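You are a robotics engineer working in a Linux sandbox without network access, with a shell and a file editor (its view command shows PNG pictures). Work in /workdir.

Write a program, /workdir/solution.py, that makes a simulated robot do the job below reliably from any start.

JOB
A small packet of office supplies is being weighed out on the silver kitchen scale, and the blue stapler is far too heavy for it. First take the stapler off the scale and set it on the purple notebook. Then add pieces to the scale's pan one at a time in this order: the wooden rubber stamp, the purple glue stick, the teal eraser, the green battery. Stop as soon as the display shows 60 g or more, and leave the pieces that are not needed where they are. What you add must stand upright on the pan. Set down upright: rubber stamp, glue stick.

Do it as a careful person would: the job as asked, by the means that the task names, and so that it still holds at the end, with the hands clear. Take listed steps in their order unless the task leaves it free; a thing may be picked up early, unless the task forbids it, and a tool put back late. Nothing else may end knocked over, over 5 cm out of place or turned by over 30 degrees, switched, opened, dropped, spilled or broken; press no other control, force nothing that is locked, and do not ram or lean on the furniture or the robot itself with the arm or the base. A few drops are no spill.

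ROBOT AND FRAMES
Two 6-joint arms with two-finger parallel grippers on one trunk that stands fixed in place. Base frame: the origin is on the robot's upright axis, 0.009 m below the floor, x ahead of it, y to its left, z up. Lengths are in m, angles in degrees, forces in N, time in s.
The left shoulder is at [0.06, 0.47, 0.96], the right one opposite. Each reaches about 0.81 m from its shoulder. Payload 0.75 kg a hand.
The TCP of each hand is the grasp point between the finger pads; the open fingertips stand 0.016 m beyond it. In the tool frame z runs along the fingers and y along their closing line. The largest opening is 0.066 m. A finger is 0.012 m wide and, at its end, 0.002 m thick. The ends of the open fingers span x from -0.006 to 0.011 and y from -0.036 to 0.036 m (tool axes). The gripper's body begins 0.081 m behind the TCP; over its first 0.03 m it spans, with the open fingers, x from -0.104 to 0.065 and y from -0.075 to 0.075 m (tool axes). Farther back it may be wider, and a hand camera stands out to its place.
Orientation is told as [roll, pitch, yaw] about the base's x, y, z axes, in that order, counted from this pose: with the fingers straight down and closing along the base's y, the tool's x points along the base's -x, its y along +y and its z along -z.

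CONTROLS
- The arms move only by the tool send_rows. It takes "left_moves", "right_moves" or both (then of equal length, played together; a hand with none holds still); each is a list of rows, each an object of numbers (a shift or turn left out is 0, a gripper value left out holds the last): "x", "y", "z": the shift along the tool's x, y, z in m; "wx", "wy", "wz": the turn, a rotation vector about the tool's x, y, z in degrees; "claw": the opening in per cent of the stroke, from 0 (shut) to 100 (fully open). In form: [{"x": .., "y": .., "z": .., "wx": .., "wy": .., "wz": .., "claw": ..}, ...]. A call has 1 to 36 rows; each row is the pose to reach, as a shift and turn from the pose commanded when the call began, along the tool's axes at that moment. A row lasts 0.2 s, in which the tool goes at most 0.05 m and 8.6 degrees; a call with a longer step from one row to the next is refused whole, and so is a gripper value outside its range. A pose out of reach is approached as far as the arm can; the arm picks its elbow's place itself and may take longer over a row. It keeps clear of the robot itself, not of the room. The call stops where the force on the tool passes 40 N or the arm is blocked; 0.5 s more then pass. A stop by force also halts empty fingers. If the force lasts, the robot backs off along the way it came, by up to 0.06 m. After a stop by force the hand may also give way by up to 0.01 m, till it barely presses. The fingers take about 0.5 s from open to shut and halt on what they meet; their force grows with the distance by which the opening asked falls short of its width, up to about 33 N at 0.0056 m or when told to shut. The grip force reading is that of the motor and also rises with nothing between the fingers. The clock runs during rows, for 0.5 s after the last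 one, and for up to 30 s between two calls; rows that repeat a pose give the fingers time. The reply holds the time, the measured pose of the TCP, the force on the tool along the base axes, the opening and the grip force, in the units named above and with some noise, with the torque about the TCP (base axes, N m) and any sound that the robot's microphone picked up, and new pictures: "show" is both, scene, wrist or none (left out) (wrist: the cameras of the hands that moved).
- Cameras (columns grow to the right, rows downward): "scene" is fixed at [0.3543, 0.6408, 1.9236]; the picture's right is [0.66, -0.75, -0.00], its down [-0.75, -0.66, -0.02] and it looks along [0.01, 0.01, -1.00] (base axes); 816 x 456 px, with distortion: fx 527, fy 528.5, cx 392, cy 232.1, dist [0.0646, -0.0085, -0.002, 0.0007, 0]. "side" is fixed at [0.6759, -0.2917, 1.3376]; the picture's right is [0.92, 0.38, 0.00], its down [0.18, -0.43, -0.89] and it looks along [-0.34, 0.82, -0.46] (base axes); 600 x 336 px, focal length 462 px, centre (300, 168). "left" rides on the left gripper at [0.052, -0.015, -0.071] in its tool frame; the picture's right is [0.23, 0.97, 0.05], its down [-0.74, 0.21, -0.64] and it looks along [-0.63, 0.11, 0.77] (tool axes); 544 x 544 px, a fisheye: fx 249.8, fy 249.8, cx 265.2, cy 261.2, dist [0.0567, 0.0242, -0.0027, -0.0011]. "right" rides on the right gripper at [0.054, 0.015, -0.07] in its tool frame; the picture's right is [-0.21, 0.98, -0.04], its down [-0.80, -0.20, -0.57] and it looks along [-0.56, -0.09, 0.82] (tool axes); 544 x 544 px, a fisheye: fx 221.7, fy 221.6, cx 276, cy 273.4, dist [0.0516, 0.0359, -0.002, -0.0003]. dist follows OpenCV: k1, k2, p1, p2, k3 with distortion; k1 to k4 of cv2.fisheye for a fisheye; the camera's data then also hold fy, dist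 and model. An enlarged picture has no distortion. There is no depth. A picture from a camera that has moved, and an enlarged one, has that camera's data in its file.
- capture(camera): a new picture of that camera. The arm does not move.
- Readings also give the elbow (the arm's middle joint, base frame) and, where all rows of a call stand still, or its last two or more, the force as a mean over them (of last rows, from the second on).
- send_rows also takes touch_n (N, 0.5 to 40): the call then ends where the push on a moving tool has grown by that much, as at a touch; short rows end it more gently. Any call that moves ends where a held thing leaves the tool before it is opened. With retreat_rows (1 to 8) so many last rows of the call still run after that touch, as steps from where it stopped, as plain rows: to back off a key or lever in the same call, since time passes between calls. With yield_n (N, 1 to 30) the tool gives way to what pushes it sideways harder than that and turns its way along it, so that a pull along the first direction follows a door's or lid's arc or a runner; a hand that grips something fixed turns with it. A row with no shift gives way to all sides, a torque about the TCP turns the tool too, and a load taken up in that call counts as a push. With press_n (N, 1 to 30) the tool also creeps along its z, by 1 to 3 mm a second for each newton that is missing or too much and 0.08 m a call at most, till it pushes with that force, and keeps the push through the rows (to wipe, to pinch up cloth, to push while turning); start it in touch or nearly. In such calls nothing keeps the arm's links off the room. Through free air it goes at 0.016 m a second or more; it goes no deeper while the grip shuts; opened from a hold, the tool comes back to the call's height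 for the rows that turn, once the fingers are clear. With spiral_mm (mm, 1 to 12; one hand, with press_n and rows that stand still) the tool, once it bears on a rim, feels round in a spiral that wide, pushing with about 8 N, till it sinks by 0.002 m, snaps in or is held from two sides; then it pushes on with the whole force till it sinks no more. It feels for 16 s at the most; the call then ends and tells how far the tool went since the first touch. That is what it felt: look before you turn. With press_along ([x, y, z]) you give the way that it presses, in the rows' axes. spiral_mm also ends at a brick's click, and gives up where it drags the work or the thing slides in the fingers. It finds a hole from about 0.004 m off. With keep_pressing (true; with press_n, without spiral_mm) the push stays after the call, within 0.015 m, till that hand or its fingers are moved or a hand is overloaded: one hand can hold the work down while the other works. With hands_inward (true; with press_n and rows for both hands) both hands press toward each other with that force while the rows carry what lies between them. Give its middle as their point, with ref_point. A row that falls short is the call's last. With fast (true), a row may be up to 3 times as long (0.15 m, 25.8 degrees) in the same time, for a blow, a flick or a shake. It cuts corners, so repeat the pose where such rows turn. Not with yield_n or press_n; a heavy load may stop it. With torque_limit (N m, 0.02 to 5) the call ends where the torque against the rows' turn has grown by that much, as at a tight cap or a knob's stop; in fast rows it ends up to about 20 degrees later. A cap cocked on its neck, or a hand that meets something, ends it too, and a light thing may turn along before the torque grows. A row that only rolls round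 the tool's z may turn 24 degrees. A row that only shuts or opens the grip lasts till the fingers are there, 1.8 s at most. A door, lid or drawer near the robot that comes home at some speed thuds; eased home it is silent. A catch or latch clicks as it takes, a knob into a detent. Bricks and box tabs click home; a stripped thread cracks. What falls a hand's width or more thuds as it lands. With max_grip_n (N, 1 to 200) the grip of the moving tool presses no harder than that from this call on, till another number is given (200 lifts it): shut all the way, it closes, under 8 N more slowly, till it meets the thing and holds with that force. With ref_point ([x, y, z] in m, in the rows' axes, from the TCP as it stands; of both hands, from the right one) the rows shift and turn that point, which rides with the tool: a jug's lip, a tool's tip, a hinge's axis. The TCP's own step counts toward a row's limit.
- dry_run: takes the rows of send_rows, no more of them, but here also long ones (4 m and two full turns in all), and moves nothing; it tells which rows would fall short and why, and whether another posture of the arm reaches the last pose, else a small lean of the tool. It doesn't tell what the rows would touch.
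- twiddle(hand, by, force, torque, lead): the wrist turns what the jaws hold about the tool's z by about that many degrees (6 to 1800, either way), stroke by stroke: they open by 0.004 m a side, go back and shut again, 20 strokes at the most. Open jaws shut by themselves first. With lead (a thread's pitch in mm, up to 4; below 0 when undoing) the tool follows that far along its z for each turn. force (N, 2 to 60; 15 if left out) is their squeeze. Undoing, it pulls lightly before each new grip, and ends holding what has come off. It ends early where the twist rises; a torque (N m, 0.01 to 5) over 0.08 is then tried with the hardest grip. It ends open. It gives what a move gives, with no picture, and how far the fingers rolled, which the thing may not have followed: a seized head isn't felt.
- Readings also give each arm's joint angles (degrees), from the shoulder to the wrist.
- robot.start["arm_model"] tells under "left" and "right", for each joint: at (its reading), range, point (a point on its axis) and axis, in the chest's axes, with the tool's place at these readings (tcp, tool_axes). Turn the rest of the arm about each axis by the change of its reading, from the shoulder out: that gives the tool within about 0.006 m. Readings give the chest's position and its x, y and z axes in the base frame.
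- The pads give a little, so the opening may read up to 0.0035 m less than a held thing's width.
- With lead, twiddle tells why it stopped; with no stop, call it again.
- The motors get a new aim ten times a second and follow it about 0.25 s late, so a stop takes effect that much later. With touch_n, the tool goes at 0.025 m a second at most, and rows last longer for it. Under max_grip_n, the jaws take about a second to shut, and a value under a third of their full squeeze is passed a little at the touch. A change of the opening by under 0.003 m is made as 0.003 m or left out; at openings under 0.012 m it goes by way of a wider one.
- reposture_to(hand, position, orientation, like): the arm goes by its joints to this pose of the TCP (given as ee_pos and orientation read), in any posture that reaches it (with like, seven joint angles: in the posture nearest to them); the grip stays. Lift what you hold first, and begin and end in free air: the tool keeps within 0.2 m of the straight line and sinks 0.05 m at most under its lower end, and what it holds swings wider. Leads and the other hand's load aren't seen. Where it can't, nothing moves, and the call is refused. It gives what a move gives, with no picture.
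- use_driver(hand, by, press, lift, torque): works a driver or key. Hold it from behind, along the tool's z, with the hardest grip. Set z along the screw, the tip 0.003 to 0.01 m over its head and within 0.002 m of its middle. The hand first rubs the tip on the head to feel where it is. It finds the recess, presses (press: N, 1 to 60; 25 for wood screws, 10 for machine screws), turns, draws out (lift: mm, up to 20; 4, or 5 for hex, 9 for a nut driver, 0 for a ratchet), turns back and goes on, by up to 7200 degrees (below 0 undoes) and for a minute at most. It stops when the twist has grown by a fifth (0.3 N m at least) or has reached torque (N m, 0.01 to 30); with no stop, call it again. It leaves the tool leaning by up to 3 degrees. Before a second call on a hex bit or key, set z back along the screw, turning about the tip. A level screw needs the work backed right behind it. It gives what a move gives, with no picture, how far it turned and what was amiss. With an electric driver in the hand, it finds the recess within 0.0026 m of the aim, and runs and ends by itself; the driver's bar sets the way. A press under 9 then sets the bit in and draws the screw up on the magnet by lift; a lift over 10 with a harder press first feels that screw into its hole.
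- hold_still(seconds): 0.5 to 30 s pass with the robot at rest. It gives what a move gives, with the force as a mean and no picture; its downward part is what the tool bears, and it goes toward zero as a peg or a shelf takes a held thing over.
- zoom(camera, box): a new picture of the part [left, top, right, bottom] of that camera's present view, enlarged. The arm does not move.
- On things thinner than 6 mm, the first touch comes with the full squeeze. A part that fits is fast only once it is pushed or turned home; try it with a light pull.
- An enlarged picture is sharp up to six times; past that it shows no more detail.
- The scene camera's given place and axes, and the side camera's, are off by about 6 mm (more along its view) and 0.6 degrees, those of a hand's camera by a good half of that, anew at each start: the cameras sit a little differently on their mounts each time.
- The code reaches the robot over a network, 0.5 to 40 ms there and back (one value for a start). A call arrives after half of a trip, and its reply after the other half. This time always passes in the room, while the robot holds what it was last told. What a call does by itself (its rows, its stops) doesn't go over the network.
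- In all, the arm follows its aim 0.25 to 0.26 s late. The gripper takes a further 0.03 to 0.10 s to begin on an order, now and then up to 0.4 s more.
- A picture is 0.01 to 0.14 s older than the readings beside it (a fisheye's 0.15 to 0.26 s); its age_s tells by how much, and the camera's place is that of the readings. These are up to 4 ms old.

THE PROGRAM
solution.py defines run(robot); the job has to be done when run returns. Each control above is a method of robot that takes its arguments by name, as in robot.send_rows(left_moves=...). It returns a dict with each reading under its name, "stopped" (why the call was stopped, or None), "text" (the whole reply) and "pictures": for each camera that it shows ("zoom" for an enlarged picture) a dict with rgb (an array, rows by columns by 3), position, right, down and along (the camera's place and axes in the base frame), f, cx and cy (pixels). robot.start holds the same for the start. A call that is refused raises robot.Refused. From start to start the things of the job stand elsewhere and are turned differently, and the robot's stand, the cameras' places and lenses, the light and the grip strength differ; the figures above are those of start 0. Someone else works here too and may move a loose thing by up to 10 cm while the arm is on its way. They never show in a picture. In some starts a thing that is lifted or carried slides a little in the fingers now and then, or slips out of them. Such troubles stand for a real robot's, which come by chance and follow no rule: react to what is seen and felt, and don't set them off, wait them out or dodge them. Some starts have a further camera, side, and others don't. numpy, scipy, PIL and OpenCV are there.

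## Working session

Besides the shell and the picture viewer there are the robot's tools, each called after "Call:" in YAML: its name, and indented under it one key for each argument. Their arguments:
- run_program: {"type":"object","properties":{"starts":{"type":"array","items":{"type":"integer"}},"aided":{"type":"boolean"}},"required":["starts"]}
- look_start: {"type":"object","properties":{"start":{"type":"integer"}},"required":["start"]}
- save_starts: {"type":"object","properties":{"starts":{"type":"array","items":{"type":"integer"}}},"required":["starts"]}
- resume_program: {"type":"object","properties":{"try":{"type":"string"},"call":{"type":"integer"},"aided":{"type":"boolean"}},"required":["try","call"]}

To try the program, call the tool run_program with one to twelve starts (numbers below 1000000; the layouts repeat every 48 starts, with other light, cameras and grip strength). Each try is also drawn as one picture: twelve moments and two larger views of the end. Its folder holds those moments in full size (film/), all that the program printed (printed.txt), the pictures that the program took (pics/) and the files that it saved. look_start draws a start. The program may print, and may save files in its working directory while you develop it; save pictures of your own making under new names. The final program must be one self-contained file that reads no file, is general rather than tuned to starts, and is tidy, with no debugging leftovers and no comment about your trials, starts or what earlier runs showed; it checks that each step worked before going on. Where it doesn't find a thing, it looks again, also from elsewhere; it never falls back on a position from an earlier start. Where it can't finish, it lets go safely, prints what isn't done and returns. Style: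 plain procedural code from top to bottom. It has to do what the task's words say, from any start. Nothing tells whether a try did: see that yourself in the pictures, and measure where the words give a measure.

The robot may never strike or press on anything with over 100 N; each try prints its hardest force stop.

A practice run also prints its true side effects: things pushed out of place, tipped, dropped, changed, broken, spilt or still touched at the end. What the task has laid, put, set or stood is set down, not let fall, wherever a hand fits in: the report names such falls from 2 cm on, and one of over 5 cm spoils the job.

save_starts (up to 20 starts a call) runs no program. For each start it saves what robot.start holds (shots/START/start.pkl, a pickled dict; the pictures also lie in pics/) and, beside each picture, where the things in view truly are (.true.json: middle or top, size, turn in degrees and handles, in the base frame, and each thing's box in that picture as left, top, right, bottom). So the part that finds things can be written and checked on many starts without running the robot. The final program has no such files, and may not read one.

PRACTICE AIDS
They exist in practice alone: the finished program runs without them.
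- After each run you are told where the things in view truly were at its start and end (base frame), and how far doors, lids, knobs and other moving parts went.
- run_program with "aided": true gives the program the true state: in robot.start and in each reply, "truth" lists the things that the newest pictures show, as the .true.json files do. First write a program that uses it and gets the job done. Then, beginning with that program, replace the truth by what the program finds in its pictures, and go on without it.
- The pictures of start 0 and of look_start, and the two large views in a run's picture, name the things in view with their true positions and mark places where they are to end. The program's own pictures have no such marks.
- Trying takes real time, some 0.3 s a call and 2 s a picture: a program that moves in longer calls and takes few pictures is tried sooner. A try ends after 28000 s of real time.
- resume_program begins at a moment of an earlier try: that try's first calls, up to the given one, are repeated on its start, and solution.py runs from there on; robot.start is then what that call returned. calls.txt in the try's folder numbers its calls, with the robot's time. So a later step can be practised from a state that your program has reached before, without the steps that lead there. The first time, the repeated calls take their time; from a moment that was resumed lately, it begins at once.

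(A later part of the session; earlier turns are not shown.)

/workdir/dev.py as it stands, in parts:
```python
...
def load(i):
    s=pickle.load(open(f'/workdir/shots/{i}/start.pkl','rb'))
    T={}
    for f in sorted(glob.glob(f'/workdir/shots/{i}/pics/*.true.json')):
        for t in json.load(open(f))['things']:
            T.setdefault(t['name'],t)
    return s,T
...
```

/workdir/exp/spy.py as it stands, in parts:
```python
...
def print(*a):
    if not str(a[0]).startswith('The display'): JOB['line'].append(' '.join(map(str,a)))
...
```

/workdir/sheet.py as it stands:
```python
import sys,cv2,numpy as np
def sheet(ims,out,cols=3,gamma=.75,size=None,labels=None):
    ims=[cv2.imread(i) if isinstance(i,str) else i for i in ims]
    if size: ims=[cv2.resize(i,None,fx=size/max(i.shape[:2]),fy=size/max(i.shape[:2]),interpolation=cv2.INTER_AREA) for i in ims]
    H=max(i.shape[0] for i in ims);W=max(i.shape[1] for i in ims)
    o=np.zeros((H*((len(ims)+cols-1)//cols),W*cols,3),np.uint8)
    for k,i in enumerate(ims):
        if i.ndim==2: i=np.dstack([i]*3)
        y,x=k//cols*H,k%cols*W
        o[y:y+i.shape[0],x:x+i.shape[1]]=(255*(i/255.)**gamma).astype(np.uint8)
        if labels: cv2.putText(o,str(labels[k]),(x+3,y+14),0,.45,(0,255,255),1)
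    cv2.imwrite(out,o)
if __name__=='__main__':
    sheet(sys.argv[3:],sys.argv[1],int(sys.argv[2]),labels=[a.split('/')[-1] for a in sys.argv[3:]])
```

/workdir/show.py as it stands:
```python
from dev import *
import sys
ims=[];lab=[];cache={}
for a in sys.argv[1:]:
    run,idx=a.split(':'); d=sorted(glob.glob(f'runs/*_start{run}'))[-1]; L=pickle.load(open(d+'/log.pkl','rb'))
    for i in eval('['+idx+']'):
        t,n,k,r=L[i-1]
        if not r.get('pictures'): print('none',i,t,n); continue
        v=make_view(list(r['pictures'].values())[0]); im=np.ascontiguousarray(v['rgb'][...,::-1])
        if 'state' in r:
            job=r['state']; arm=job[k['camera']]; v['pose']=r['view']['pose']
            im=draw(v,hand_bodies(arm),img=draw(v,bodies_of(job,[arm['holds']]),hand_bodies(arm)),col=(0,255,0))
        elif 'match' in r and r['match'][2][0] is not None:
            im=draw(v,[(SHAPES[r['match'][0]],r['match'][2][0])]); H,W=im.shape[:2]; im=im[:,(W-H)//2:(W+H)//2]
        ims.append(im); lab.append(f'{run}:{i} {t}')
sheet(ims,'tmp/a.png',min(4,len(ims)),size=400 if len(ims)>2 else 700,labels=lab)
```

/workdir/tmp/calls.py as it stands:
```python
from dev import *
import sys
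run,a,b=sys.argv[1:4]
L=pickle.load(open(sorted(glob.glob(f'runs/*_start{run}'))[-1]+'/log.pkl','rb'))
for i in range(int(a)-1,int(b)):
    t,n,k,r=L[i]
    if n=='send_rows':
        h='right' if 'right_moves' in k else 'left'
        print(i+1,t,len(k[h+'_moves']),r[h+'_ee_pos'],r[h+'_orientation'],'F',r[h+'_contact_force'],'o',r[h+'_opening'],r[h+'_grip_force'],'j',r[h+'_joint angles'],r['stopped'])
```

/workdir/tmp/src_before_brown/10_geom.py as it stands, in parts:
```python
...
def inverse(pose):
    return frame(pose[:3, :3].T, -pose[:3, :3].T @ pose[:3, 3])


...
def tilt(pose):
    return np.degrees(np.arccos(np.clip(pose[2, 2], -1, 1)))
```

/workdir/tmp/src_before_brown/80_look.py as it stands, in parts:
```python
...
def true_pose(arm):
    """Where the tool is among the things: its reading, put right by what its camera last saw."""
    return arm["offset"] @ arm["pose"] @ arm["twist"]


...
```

Call:
run_program:
  starts: [172,176,177]

```text
start 172: the program ran to its end; ended at 299 s after 260 calls; force stops 0; side effects: none; picture: runs/027_start172/film.png
truly, at the start (base frame, m): stapler middle [0.573, -0.057, 0.774], turned -92.0 degrees; notebook middle [0.456, 0.19, 0.747], turned -5.0 degrees; rubber stamp middle [0.245, -0.038, 0.779], turned 10.0 degrees; kitchen scale pan top [0.573, -0.057, 0.758], turned -92.0 degrees; glue stick middle [0.461, -0.219, 0.789], turned -18.0 degrees; punch lever middle [0.543, -0.344, 0.806], turned to -0.0 degrees (shut 0.0, open 30.0); eraser middle [0.363, -0.163, 0.746], turned -56.0 degrees; kitchen scale tare button middle [0.468, -0.109, 0.759], slid to -0.0 (shut 0.0, open 0.002); hole punch middle [0.534, -0.341, 0.764], turned -107.0 degrees; battery middle [0.568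, -0.182, 0.747], turned -106.0 degrees; stapler arm middle [0.567, -0.057, 0.797], turned to -0.0 degrees (shut 0.0, open 6.0); kitchen scale middle [0.555, -0.056, 0.749], turned -92.0 degrees; clear key middle [0.651, -0.305, 0.756], slid to -0.0 (shut 0.0, open 0.002); zero key middle [0.648, -0.332, 0.756], slid to -0.0 (shut 0.0, open 0.002); equals key middle [0.644, -0.358, 0.756], slid to -0.0 (shut 0.0, open 0.002); plus key middle [0.641, -0.385, 0.756], slid to -0.0 (shut 0.0, open 0.002)
truly, at the end (base frame, m): stapler middle [0.439, 0.19, 0.772], turned 176.0 degrees; notebook middle [0.456, 0.19, 0.747], turned -5.0 degrees; rubber stamp middle [0.571, -0.041, 0.797], turned -103.0 degrees; kitchen scale pan top [0.573, -0.057, 0.758], turned -92.0 degrees; glue stick middle [0.528, -0.097, 0.807], turned -10.0 degrees; punch lever middle [0.543, -0.344, 0.806], turned to -0.0 degrees (shut 0.0, open 30.0); hole punch middle [0.534, -0.341, 0.764], turned -107.0 degrees; eraser middle [0.363, -0.163, 0.746], turned -56.0 degrees
truly, parts that move: punch lever turns from 0 (shut) to 30 (open) degrees: -0 at the start, -0 to -0 on the way, -0 at the end; kitchen scale tare button slides from 0 (shut) to 2 (open) mm: -0 at the start, -0 to -0 on the way, -0 at the end; stapler arm turns from 0 (shut) to 6 (open) degrees: -0 at the start, -0 to 0.4 on the way, -0 at the end; clear key slides from 0 (shut) to 2 (open) mm: -0 at the start, -0 to -0 on the way, -0 at the end; zero key slides from 0 (shut) to 2 (open) mm: -0 at the start, -0 to -0 on the way, -0 at the end; equals key slides from 0 (shut) to 2 (open) mm: -0 at the start, -0 to -0 on the way, -0 at the end; plus key slides from 0 (shut) to 2 (open) mm: -0 at the start, -0 to -0 on the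 way, -0 at the end; one key slides from 0 (shut) to 2 (open) mm: -0 at the start, -0 to -0 on the way, -0 at the end
stapl r11 STOP 20 carry stopped in row 3 (right hand): the held  Xcarry@21 stapl r9 STOP 47 carry stopped in row 7 (right hand): the held  Xcarry@48 stapl l4 g-2 =0 | stamp r6 FAKESTOP Xcarry@119 g1 stamp r6 g-1 =45 | glue  r5 FAKESTOP Xcarry@202 g2 glue  r5 g3 =85 | Done.

start 176: the program ran to its end; ended at 271 s after 262 calls; force stops 0; side effects: none; picture: runs/027_start176/film.png
truly, at the start (base frame, m): stapler middle [0.501, -0.009, 0.782], turned -99.0 degrees; notebook middle [0.391, 0.232, 0.755], turned 3.0 degrees; rubber stamp middle [0.276, 0.019, 0.787], turned -81.0 degrees; kitchen scale pan top [0.501, -0.009, 0.766], turned -99.0 degrees; glue stick middle [0.348, -0.153, 0.797], turned -43.0 degrees; kitchen scale tare button middle [0.39, -0.047, 0.767], slid to -0.0 (shut 0.0, open 0.002); eraser middle [0.287, -0.086, 0.754], turned -93.0 degrees; stapler arm middle [0.494, -0.008, 0.805], turned to -0.0 degrees (shut 0.0, open 6.0); battery middle [0.458, -0.188, 0.755], turned -112.0 degrees; punch lever middle [0.501, -0.29, 0.814], turned to -0.0 degrees (shut 0.0, open 30.0); punch pins middle [0.468, -0.286, 0.79], slid to -0.0 (shut 0.0, open 0.008); kitchen scale middle [0.483, -0.006, 0.757], turned -99.0 degrees; hole punch middle [0.492, -0.289, 0.772], turned -97.0 degrees; equals key middle [0.649, -0.238, 0.764], slid to -0.0 (shut 0.0, open 0.002); zero key middle [0.657, -0.212, 0.764], slid to -0.0 (shut 0.0, open 0.002); plus key middle [0.641, -0.263, 0.764], slid to -0.0 (shut 0.0, open 0.002)
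truly, at the end (base frame, m): stapler middle [0.392, 0.226, 0.777], turned -27.0 degrees; notebook middle [0.391, 0.232, 0.755], turned 3.0 degrees; rubber stamp middle [0.521, 0.017, 0.805], turned 5.0 degrees; kitchen scale pan top [0.501, -0.009, 0.766], turned -99.0 degrees; glue stick middle [0.467, -0.033, 0.815], turned -51.0 degrees; punch lever middle [0.501, -0.29, 0.814], turned to -0.0 degrees (shut 0.0, open 30.0); document middle [0.542, 0.502, 0.749], its own corners [[0.41, 0.627, 0.748], [0.38, 0.419, 0.751], [0.674, 0.377, 0.749], [0.704, 0.585, 0.751]], 100% lying open; hole punch middle [0.492, -0.289, 0.772], turned -97.0 degrees; stapler arm middle [0.389, 0.22, 0.8], turned to -0.0 degrees (shut 0.0, open 6.0); document middle [0.574, 0.537, 0.749], its own corners [[0.443, 0.663, 0.75], [0.411, 0.455, 0.748], [0.705, 0.411, 0.749], [0.736, 0.618, 0.754]], 100% lying open; document middle [0.597, 0.611, 0.749], its own corners [[0.458, 0.728, 0.75], [0.44, 0.519, 0.748], [0.736, 0.494, 0.749], [0.754, 0.703, 0.755]], 100% lying open; battery middle [0.458, -0.188, 0.755], turned -112.0 degrees; document middle [0.613, 0.586, 0.749], its own corners [[0.489, 0.719, 0.752], [0.446, 0.513, 0.749], [0.737, 0.452, 0.749], [0.78, 0.658, 0.752]], 100% lying open
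truly, parts that move: kitchen scale tare button slides from 0 (shut) to 2 (open) mm: -0 at the start, -0 to -0 on the way, -0 at the end; stapler arm turns from 0 (shut) to 6 (open) degrees: -0 at the start, -0 to -0 on the way, -0 at the end; punch lever turns from 0 (shut) to 30 (open) degrees: -0 at the start, -0 to -0 on the way, -0 at the end; punch pins slides from 0 (shut) to 8 (open) mm: -0 at the start, -0 to -0 on the way, -0 at the end; equals key slides from 0 (shut) to 2 (open) mm: -0 at the start, -0 to -0 on the way, -0 at the end; zero key slides from 0 (shut) to 2 (open) mm: -0 at the start, -0 to -0 on the way, -0 at the end; plus key slides from 0 (shut) to 2 (open) mm: -0 at the start, -0 to -0 on the way, -0 at the end; clear key slides from 0 (shut) to 2 (open) mm: -0 at the start, -0 to -0 on the way, -0 at the end
stapl l4 FAKESTOP Xcarry@30 s2/0 g0 stapl l4 g3 =0 | stamp l4 FAKESTOP Xcarry@111 g-1 stamp l4 g-0 =45 | glue  r2 FAKESTOP Xcarry@196 g-0 glue  r2 g1 =85 | Done.

start 177: the program ran to its end; ended at 290 s after 253 calls; force stops 0; side effects: none; picture: runs/027_start177/film.png
truly, at the start (base frame, m): stapler middle [0.53, -0.038, 0.779], turned -99.0 degrees; notebook middle [0.436, 0.196, 0.752], turned -167.0 degrees; rubber stamp middle [0.226, 0.081, 0.784], turned 86.0 degrees; kitchen scale pan top [0.53, -0.038, 0.763], turned -99.0 degrees; glue stick middle [0.384, -0.209, 0.794], turned 163.0 degrees; eraser middle [0.351, -0.116, 0.751], turned -53.0 degrees; kitchen scale tare button middle [0.418, -0.076, 0.764], slid to -0.0 (shut 0.0, open 0.002); stapler arm middle [0.523, -0.037, 0.802], turned to -0.0 degrees (shut 0.0, open 6.0); kitchen scale middle [0.512, -0.036, 0.754], turned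 -99.0 degrees; battery middle [0.483, -0.216, 0.752], turned -65.0 degrees; punch lever middle [0.492, -0.337, 0.811], turned to -0.0 degrees (shut 0.0, open 30.0); hole punch middle [0.484, -0.334, 0.769], turned -110.0 degrees
truly, at the end (base frame, m): stapler middle [0.434, 0.195, 0.774], turned -154.0 degrees; notebook middle [0.436, 0.196, 0.752], turned -167.0 degrees; rubber stamp middle [0.537, -0.007, 0.802], turned -143.0 degrees; kitchen scale pan top [0.53, -0.038, 0.763], turned -99.0 degrees; glue stick middle [0.509, -0.08, 0.812], turned 152.0 degrees; punch lever middle [0.492, -0.337, 0.811], turned to -0.0 degrees (shut 0.0, open 30.0); punch pins middle [0.461, -0.326, 0.787], slid to -0.0 (shut 0.0, open 0.008); hole punch middle [0.484, -0.334, 0.769], turned -110.0 degrees; battery middle [0.483, -0.216, 0.752], turned -65.0 degrees; stapler arm middle [0.431, 0.201, 0.797], turned to -0.0 degrees (shut 0.0, open 6.0)
truly, parts that move: kitchen scale tare button slides from 0 (shut) to 2 (open) mm: -0 at the start, -0 to -0 on the way, -0 at the end; stapler arm turns from 0 (shut) to 6 (open) degrees: -0 at the start, -0 to -0 on the way, -0 at the end; punch lever turns from 0 (shut) to 30 (open) degrees: -0 at the start, -0 to -0 on the way, -0 at the end; punch pins slides from 0 (shut) to 8 (open) mm: -0 at the start, -0 to -0 on the way, -0 at the end; one key slides from 0 (shut) to 2 (open) mm: -0 at the start, -0 to -0 on the way, -0 at the end; clear key slides from 0 (shut) to 2 (open) mm: -0 at the start, -0 to -0 on the way, -0 at the end; four key slides from 0 (shut) to 2 (open) mm: -0 at the start, -0 to -0 on the way, -0 at the end; seven key slides from 0 (shut) to 2 (open) mm: -0 at the start, -0 to -0 on the way,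 -0 at the end
stapl l8 FAKESTOP Xcarry@23 g5 stapl l9 g0 =0 | stamp l6 FAKESTOP Xcarry@108 g-0 stamp l6 g-0 =45 | glue  r3 FAKESTOP Xcarry@189 g1 glue  r3 g0 =85 | Done.
```

```bash
cd /workdir && head -36 runs/027_start172/trace.txt | cut -c1-230; python -c "exec(open('tmp/calls.py').read())" 172 18 22; python -c "exec(open('tmp/calls.py').read())" 172 40 49; python show.py 172:15,17,20,28,38,40,43,45,47
```

```text
 11 survey True L0.744 sl90 ne99 sp95 ge98 sm100 es69 bt96  scale[559 -60] noteb[465 185] stapl[577 -60] glue [ 465 -223] stamp[249 -41] erase[ 366 -166] batte[ 598 -192]L
 11 PLAN stapler right c10.6 lean 56 to [461 140 757]
 13 look r 1.00 [-2 -4 -4] [ 0  1 -1] sight stapler 1.00 [0 0]
 15 look r 0.95 [-3 -5 -5] [ 0  1 -1] sight stapler 0.97 [0 0]
 17 look r 0.50 [-3 -5 -5] [ 0  1 -1] sight stapler 0.35 [0 0]
 20 look r 0.57 [-3 -5 -5] [ 1  1 -1]
 21 STOP stopped in row 3 (right hand): the held thing left the tool; the commanded pose is now the measured one
 21 FAIL carry
 32 survey True L0.744 sl93 ne97 sp93 ge98 sm100 es70 bt96  scale[559 -60] noteb[465 185] stapl[576 -62] glue [ 465 -223] stamp[249 -41] erase[ 366 -166] batte[ 598 -192]L
 32 PLAN stapler right c9.5 lean 35 to [306 118 744]
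 34 look r 0.95 [-5 -1 -1] [-1  1 -1] sight stapler 0.99 [-1  0]
 36 look r 0.95 [-6 -2 -1] [ 0  0 -1] sight stapler 1.00 [-1  0]
 38 look r 0.88 [-6 -2 -1] [ 0  0 -1] sight stapler 0.96 [-1  0]
 42 look r 0.58 [-6 -2  0] [ 0  0 -1]
 45 look r 0.58 [-6 -3  1] [-1  0 -1] held 0.34 0.25/0.25 tilt 0 h 37 o 31.3 sup 0.00/0
 47 look r 0.76 [-6 -4  0] [ 0  0 -1] held 0.34 0.20/0.20 tilt 1 h 36 o 31.3 sup 1.00/9
 48 STOP stopped in row 7 (right hand): the held thing left the tool; the commanded pose is now the measured one
 48 FAIL carry
 59 survey True L0.744 sl90 ne80 sp97 ge98 sm100 es70 bt96  scale[559 -60] noteb[465 186] stapl[477  20]L glue [ 465 -223] stamp[249 -41] erase[ 366 -166] batte[ 598 -192]L
 59 PLAN stapler left c3.7 lean 20 to [460 186 778]
 62 look l 0.80 [5 3 2] [-1 -2 -2] sight stapler 0.83 [0 0]
 64 look l 0.74 [5 3 2] [-1 -2 -2] sight stapler 0.80 [0 0]
 66 look l 0.71 [6 2 2] [-1 -1 -2] sight stapler 0.75 [0 0]
 70 look l 0.78 [6 0 3] [ 0 -2 -2]
 72 look l 0.82 [6 0 3] [ 0 -1 -2] held 0.66 0.63/0.63 tilt 115 h 59 o 52.9 sup 1.00/10
 74 look l 0.87 [6 0 4] [ 1 -1 -1] held 0.66 0.67/0.67 tilt 109 h 62 o 52.7 sup 0.71/7
 76 look l 0.84 [ 6 -1  5] [ 1 -1 -1] held 0.66 0.70/0.70 tilt 102 h 58 o 52.7 sup 0.92/25
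 78 look l 0.88 [ 5 -2  5] [ 1 -1 -1] held 0.66 0.65/0.65 tilt 95 h 50 o 52.7 sup 1.00/26 sight notebook 1.00 [0 1]
 81 look l 0.89 [ 5 -2  5] [ 1 -1 -1] held 0.66 0.66/0.66 tilt 95 h 44 o 52.7 sup 1.00/24
 86 lowered gap -1.6
 98 survey True L0.744 sl93 ne98 sp58 ge99 sm100 es70 bt97  scale[559 -60] noteb[465 185] stapl[460 188]L glue [ 465 -223] stamp[249 -41] erase[ 366 -166] batte[ 550 -179]L
 99 weigh 0
 99 PLAN stamp right c5.8 lean 40 to [578 -46 762]
102 look r 0.85 [  4 -13   2] [ 1  0 -1] sight stamp 0.96 [0 0]
104 look r 0.66 [  8 -14   3] [ 1  0 -1] sight stamp 0.78 [0 0]
107 look r 0.74 [ 10 -15   4] [1 0 0] sight stamp 0.81 [0 0]
18 take 4 [0.5656, -0.0544, 0.8073] [2.2, -57.1, 10.4] F [-12.0, -10.7, 6.5] o 0.066 0.0 j [47.9, 51.7, 0.0, 75.9, -88.8, 28.7, 110.8] None
19 take 4 [0.5654, -0.0536, 0.8071] [2.4, -56.8, 10.1] F [-14.0, -13.5, 7.6] o 0.0331 32.7 j [47.9, 51.7, 0.0, 75.7, -87.8, 28.6, 109.9] None
21 carry 3 [0.5663, -0.0541, 0.8308] [2.2, -57.2, 10.3] F [2.8, 1.9, 0.1] o 0.0 25.4 j [47.8, 49.0, 0.0, 76.2, -84.7, 28.9, 106.0] stopped in row 3 (right hand): the held thing left the tool; the commanded pose is now the measured one
22 let_go 4 [0.5664, -0.0541, 0.8308] [2.1, -57.2, 10.4] F [2.0, 2.8, 0.6] o 0.0658 0.0 j [47.8, 49.0, 0.0, 76.2, -84.7, 28.9, 106.0] None
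40 take 2 [0.5742, -0.0607, 0.8021] [0.8, -35.1, 9.3] F [20.2, 20.7, -6.3] o 0.0658 0.0 j [44.0, 55.6, 0.0, 56.9, -28.9, 40.8, 52.0] None
41 take 4 [0.5741, -0.0608, 0.8031] [1.1, -35.3, 9.1] F [14.4, 14.1, -1.6] o 0.0313 32.9 j [44.0, 55.3, 0.0, 57.3, -29.0, 40.4, 52.3] None
43 carry 3 [0.5743, -0.0612, 0.8279] [0.7, -34.9, 9.1] F [3.0, 3.4, -10.7] o 0.0313 33.3 j [44.0, 53.3, 0.0, 56.3, -27.2, 43.7, 50.0] None
44 carry 2 [0.5743, -0.0614, 0.8213] [0.3, -35.4, 9.6] F [4.4, 3.6, 3.7] o 0.0313 33.4 j [44.1, 53.6, 0.0, 57.0, -28.6, 42.6, 51.1] None
46 carry 7 [0.5278, -0.0278, 0.8209] [0.2, -34.9, 23.2] F [18.1, 20.7, -7.9] o 0.0313 33.0 j [47.5, 49.1, 0.0, 65.9, -23.8, 34.9, 40.2] None
48 carry 7 [0.4723, 0.0126, 0.8366] [1.4, -37.1, 40.5] F [-6.8, -8.2, -0.9] o 0.0 25.9 j [51.1, 43.6, 0.0, 74.2, -11.6, 25.8, 18.9] stopped in row 7 (right hand): the held thing left the tool; the commanded pose is now the measured one
49 let_go 4 [0.4728, 0.0128, 0.8369] [1.3, -37.3, 40.4] F [1.1, 1.9, 0.2] o 0.0658 0.1 j [51.1, 43.6, 0.0, 74.2, -11.8, 25.7, 19.1] None
none 40 take send_rows
none 43 carry send_rows
```

View /workdir/tmp/a.png

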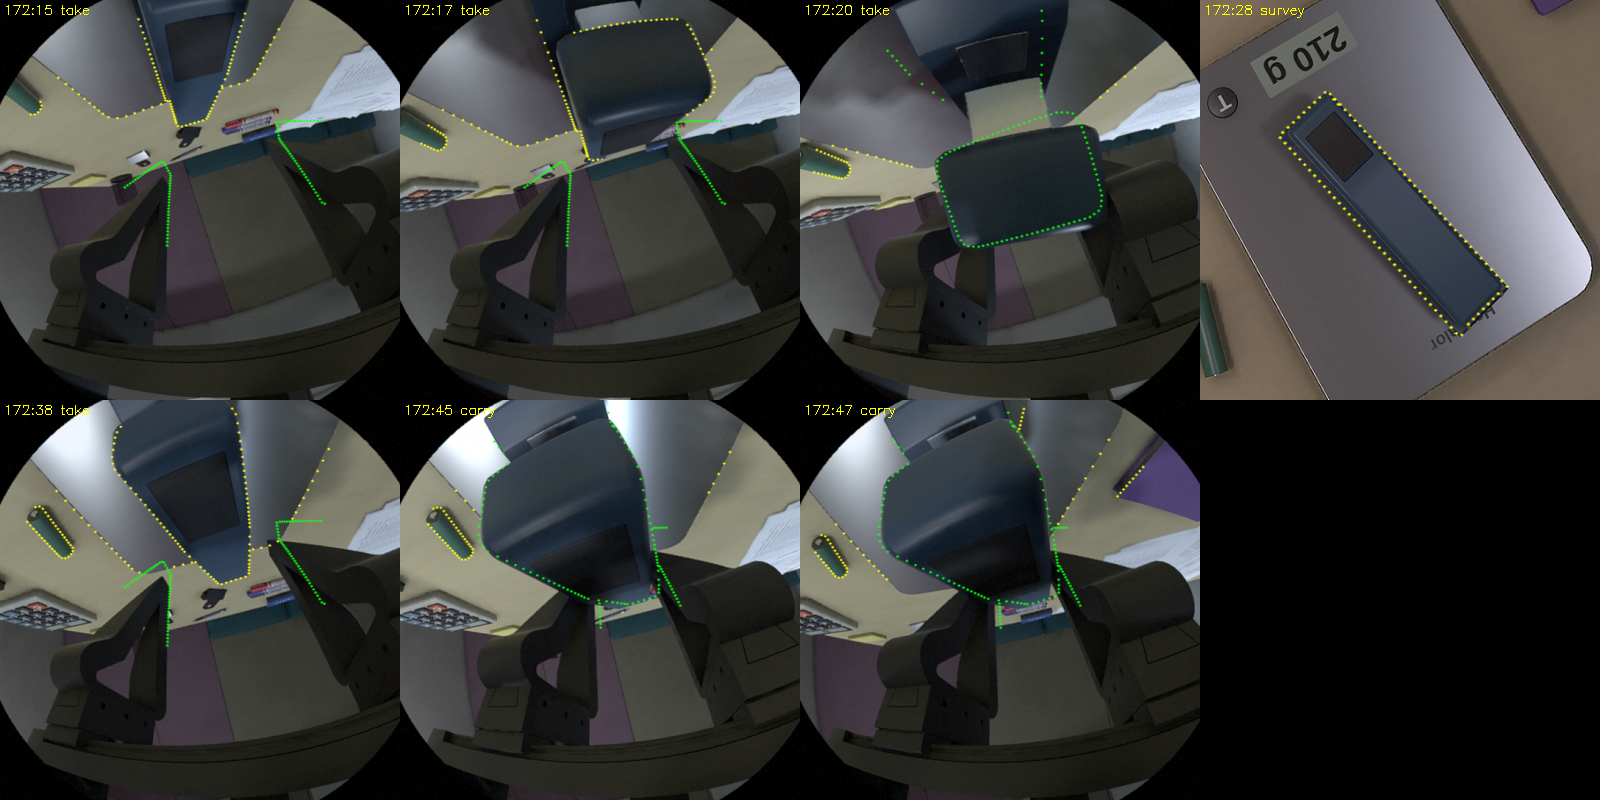

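```bash
cd /workdir && cat > tmp/grips.py <<'E'
from dev import *
rows=[]
for d in sorted(glob.glob('runs/0[12]*')):
    try: L=pickle.load(open(d+'/log.pkl','rb'))
    except Exception: continue
    for i,(t,m,k,r) in enumerate(L):
        if t=='take' and m=='capture' and 'state' in r and r['state'][k['camera']]['holds']:
            h=k['camera']; arm=r['state'][h]; name=arm['holds']; T=true_pose(arm); P=r['state']['things'][name]
            if tilt(P)>30: continue
            ask=np.degrees(np.arcsin(T[:3,1]@P[:3,1])); nose=int(np.sign(T[:3,2]@P[:3,1])); lost=''; slid=0; n=0
            for t2,m2,k2,r2 in L[i+1:]:
                if t2 not in('carry','set_down','lower'): break
                if m2=='send_rows':
                    n+=len(k2[h+'_moves'])
                    if r2['stopped']: lost=r2['stopped'][-75:-45]+' row %d'%n if len(r2['stopped'])>20 else '('+r2['stopped']+')'; break
                if 'before_refit_held' in r2: slid+=1000*np.linalg.norm((r2['before_refit_held'][h]['held']-r2['state'][h]['held'])[:3,3])
            rows.append((name,round(180-tilt(T)),round(ask),nose,round(1000*arm['opening'],1),arm.get('squeeze'),(inverse(arm['held'])[:3,3]*1000).round(),round(slid),d[5:8]+d[-4:],lost))
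for r in sorted(rows,key=lambda r:r[:3]):
    if r[0]=='stapler' and (r[1]>=46 or r[7]>3 or r[9][:1] not in('','(')) or r[0]!='stapler' and (r[7]>3 or r[9][:1] not in('','(')): print(*r)
from collections import Counter
print(Counter(r[0] for r in rows)); print(sorted(Counter((round(r[1]/8)*8) for r in rows if r[0]=='stapler').items())); print(sorted(Counter((round(abs(r[2])/7)*7) for r in rows if r[0]=='stapler').items()))
E
python -c "exec(open('tmp/grips.py').read())"
```

```text
eraser 15 -90 1 20.8 None [ 1. -0. 20.] 8 018t140 adings are from after the stop row 82
glue stick 10 45 -1 23.0 None [ 1. -1. 69.] 11 022t151 
glue stick 10 75 -1 23.4 None [ 3. -1. 69.] 31 013t126 
glue stick 19 30 1 23.4 28.3 [ 1.  1. 69.] 7 024t160 
glue stick 20 -76 -1 23.6 None [-1. -0. 71.] 4 015t134 
glue stick 20 -60 1 23.4 None [-2.  1. 70.] 28 022t146 ): the held thing left the too row 20
glue stick 20 60 1 23.4 None [ 1.  1. 69.] 4 022t145 
glue stick 20 74 -1 23.6 None [ 2. -0. 70.] 12 012t120 
glue stick 30 -75 1 23.5 None [-1.  0. 70.] 7 017t124 
glue stick 30 -16 1 23.5 25.1 [ 0. -0. 70.] 11 024t154 
glue stick 30 30 -1 23.5 None [ 1. -3. 69.] 22 012t123 
glue stick 30 31 1 23.5 None [-0. -0. 69.] 22 020t142 
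stamp 10 -59 1 27.6 None [-3.  1. 63.] 4 022t149 
stamp 20 -30 1 27.0 25.3 [-1.  1. 62.] 6 025t154 
stamp 20 30 -1 28.2 None [ 1. -2. 62.] 6 018t140 
stamp 39 -63 1 26.9 None [-3.  2. 62.] 21 020t142 
stamp 40 -2 -1 28.5 32.7 [-0.  0. 60.] 6 025t163 
stamp 40 60 -1 27.9 None [ 0. -0. 63.] 6 013t125 
stapler 11 1 -1 31.4 None [ 0.  4. 42.] 0 019t142 ): the held thing left the too row 3
stapler 15 1 1 31.1 None [ 0. -1. 42.] 23 016t138 
stapler 25 0 1 31.4 None [ 0. -6. 44.] 4 016t138 
stapler 25 0 1 31.4 None [ 0. -5. 43.] 25 019t142 
stapler 35 -1 1 31.2 24.5 [-0. -7. 40.] 23 025t149 
stapler 35 0 1 31.4 None [ 0. -8. 44.] 24 019t142 ): the held thing left the too row 18
stapler 35 0 1 31.2 None [ 0. -9. 43.] 0 022t149 ): the held thing left the too row 20
stapler 35 0 1 31.3 33.4 [ 0. -7. 41.] 22 025t164 
stapler 35 0 1 31.4 27.7 [-0. -8. 40.] 4 026t166 
stapler 35 0 1 31.3 32.9 [ 0. -7. 40.] 0 027t172 ): the held thing left the too row 19
stapler 43 -7 1 31.2 None [ -0. -11.  44.] 5 019t143 
stapler 43 0 1 31.5 None [  0. -11.  44.] 5 013t126 
stapler 43 0 1 31.2 25.2 [ -0. -10.  43.] 0 024t154 ): the held thing left the too row 24
stapler 43 0 1 31.1 26.4 [ 0. -9. 40.] 23 026t165 
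stapler 43 7 1 32.5 None [  0. -11.  44.] 5 012t121 
stapler 43 14 1 31.4 None [  1. -11.  45.] 2 019t143 ): the held thing left the too row 11
stapler 49 7 1 30.2 33.0 [  0. -15.  35.] 0 025t163 
stapler 50 -7 1 33.0 None [ -0. -12.  45.] 0 013t130 
stapler 50 0 1 31.4 None [  0. -13.  44.] 0 013t124 ): the held thing left the too row 19
stapler 50 0 1 31.4 None [ -0. -12.  45.] 0 014t124 ): the held thing left the too row 19
stapler 50 0 1 31.5 None [ -0. -13.  44.] 0 015t134 
stapler 50 0 1 31.3 32.7 [ -0. -13.  40.] 0 026t172 adings are from after the stop row 28
stapler 50 0 1 31.1 29.2 [ -0. -14.  39.] 0 027t176 
stapler 50 7 1 32.6 None [  0. -12.  45.] 18 013t131 
stapler 50 7 1 32.3 None [  0. -12.  44.] 3 022t147 
stapler 50 14 1 32.0 None [  1. -13.  44.] 0 012t120 
stapler 50 14 1 32.2 None [  0. -13.  43.] 3 016t139 
stapler 50 14 1 31.4 None [  0. -13.  46.] 0 019t143 
stapler 50 14 1 32.5 None [  0. -12.  45.] 0 022t150 
stapler 56 -14 1 33.1 32.7 [ -0. -15.  40.] 0 027t172 ): the held thing left the too row 3
stapler 56 7 1 31.7 None [  0. -15.  46.] 22 012t123 
stapler 56 14 1 32.2 None [  0. -14.  44.] 0 014t124 
stapler 56 14 1 31.7 None [  0. -15.  50.] 0 015t135 
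stapler 56 14 1 31.5 None [  0. -14.  45.] 4 022t145 
stapler 56 14 1 32.2 28.0 [  0. -15.  40.] 0 026t168 
stapler 56 14 1 31.7 20.2 [  0. -15.  39.] 0 026t171 
Counter({'stapler': 95, 'stamp': 89, 'glue stick': 85, 'eraser': 2})
[(0, 4), (8, 3), (16, 8), (24, 7), (32, 18), (40, 32), (48, 16), (56, 7)]
[(0, 65), (7, 15), (14, 15)]
```

```bash
cd /workdir && ls runs | tail -4 && sed -n '/^def transfer/,$p' src/90_handle.py && awk 'length>120' src/*.py; ./mk.sh exp/spy.py && grep -c FAKESTOP solution.py
```

```text
026_start175
027_start172
027_start176
027_start177
def transfer(job, name, support):
    """One go at bringing a thing to its support. Tells whether there was a way to try."""
    way, job["fallen"] = plan(job, name, support), None
    if way is None:
        return False
    hand = way["hand"]
    park(job)
    if take(job, name, way):
        view = carry(job, name, way)
        if holding(job, hand) and (not view or way["direct"] and sight(job, hand, view, support) is None):
            # The hand was stopped, or the support has been moved: take the thing back to where it stood.
            job["missed"].append(way["route"][0])
            way["route"] = way["route"][way["passed"]::-1]
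            view = carry(job, name, way)
        if view:
            set_down(job, way)
            job["halted"] += [] if way["direct"] else [name]
        else:
            job["fallen"] = name
            put_down_here(job, hand)
    else:
        job["missed"].append(way["route"][0])
        job[hand].update(offset=np.eye(4), twist=np.eye(4))
    let_go(job, hand)
    return True


0
```

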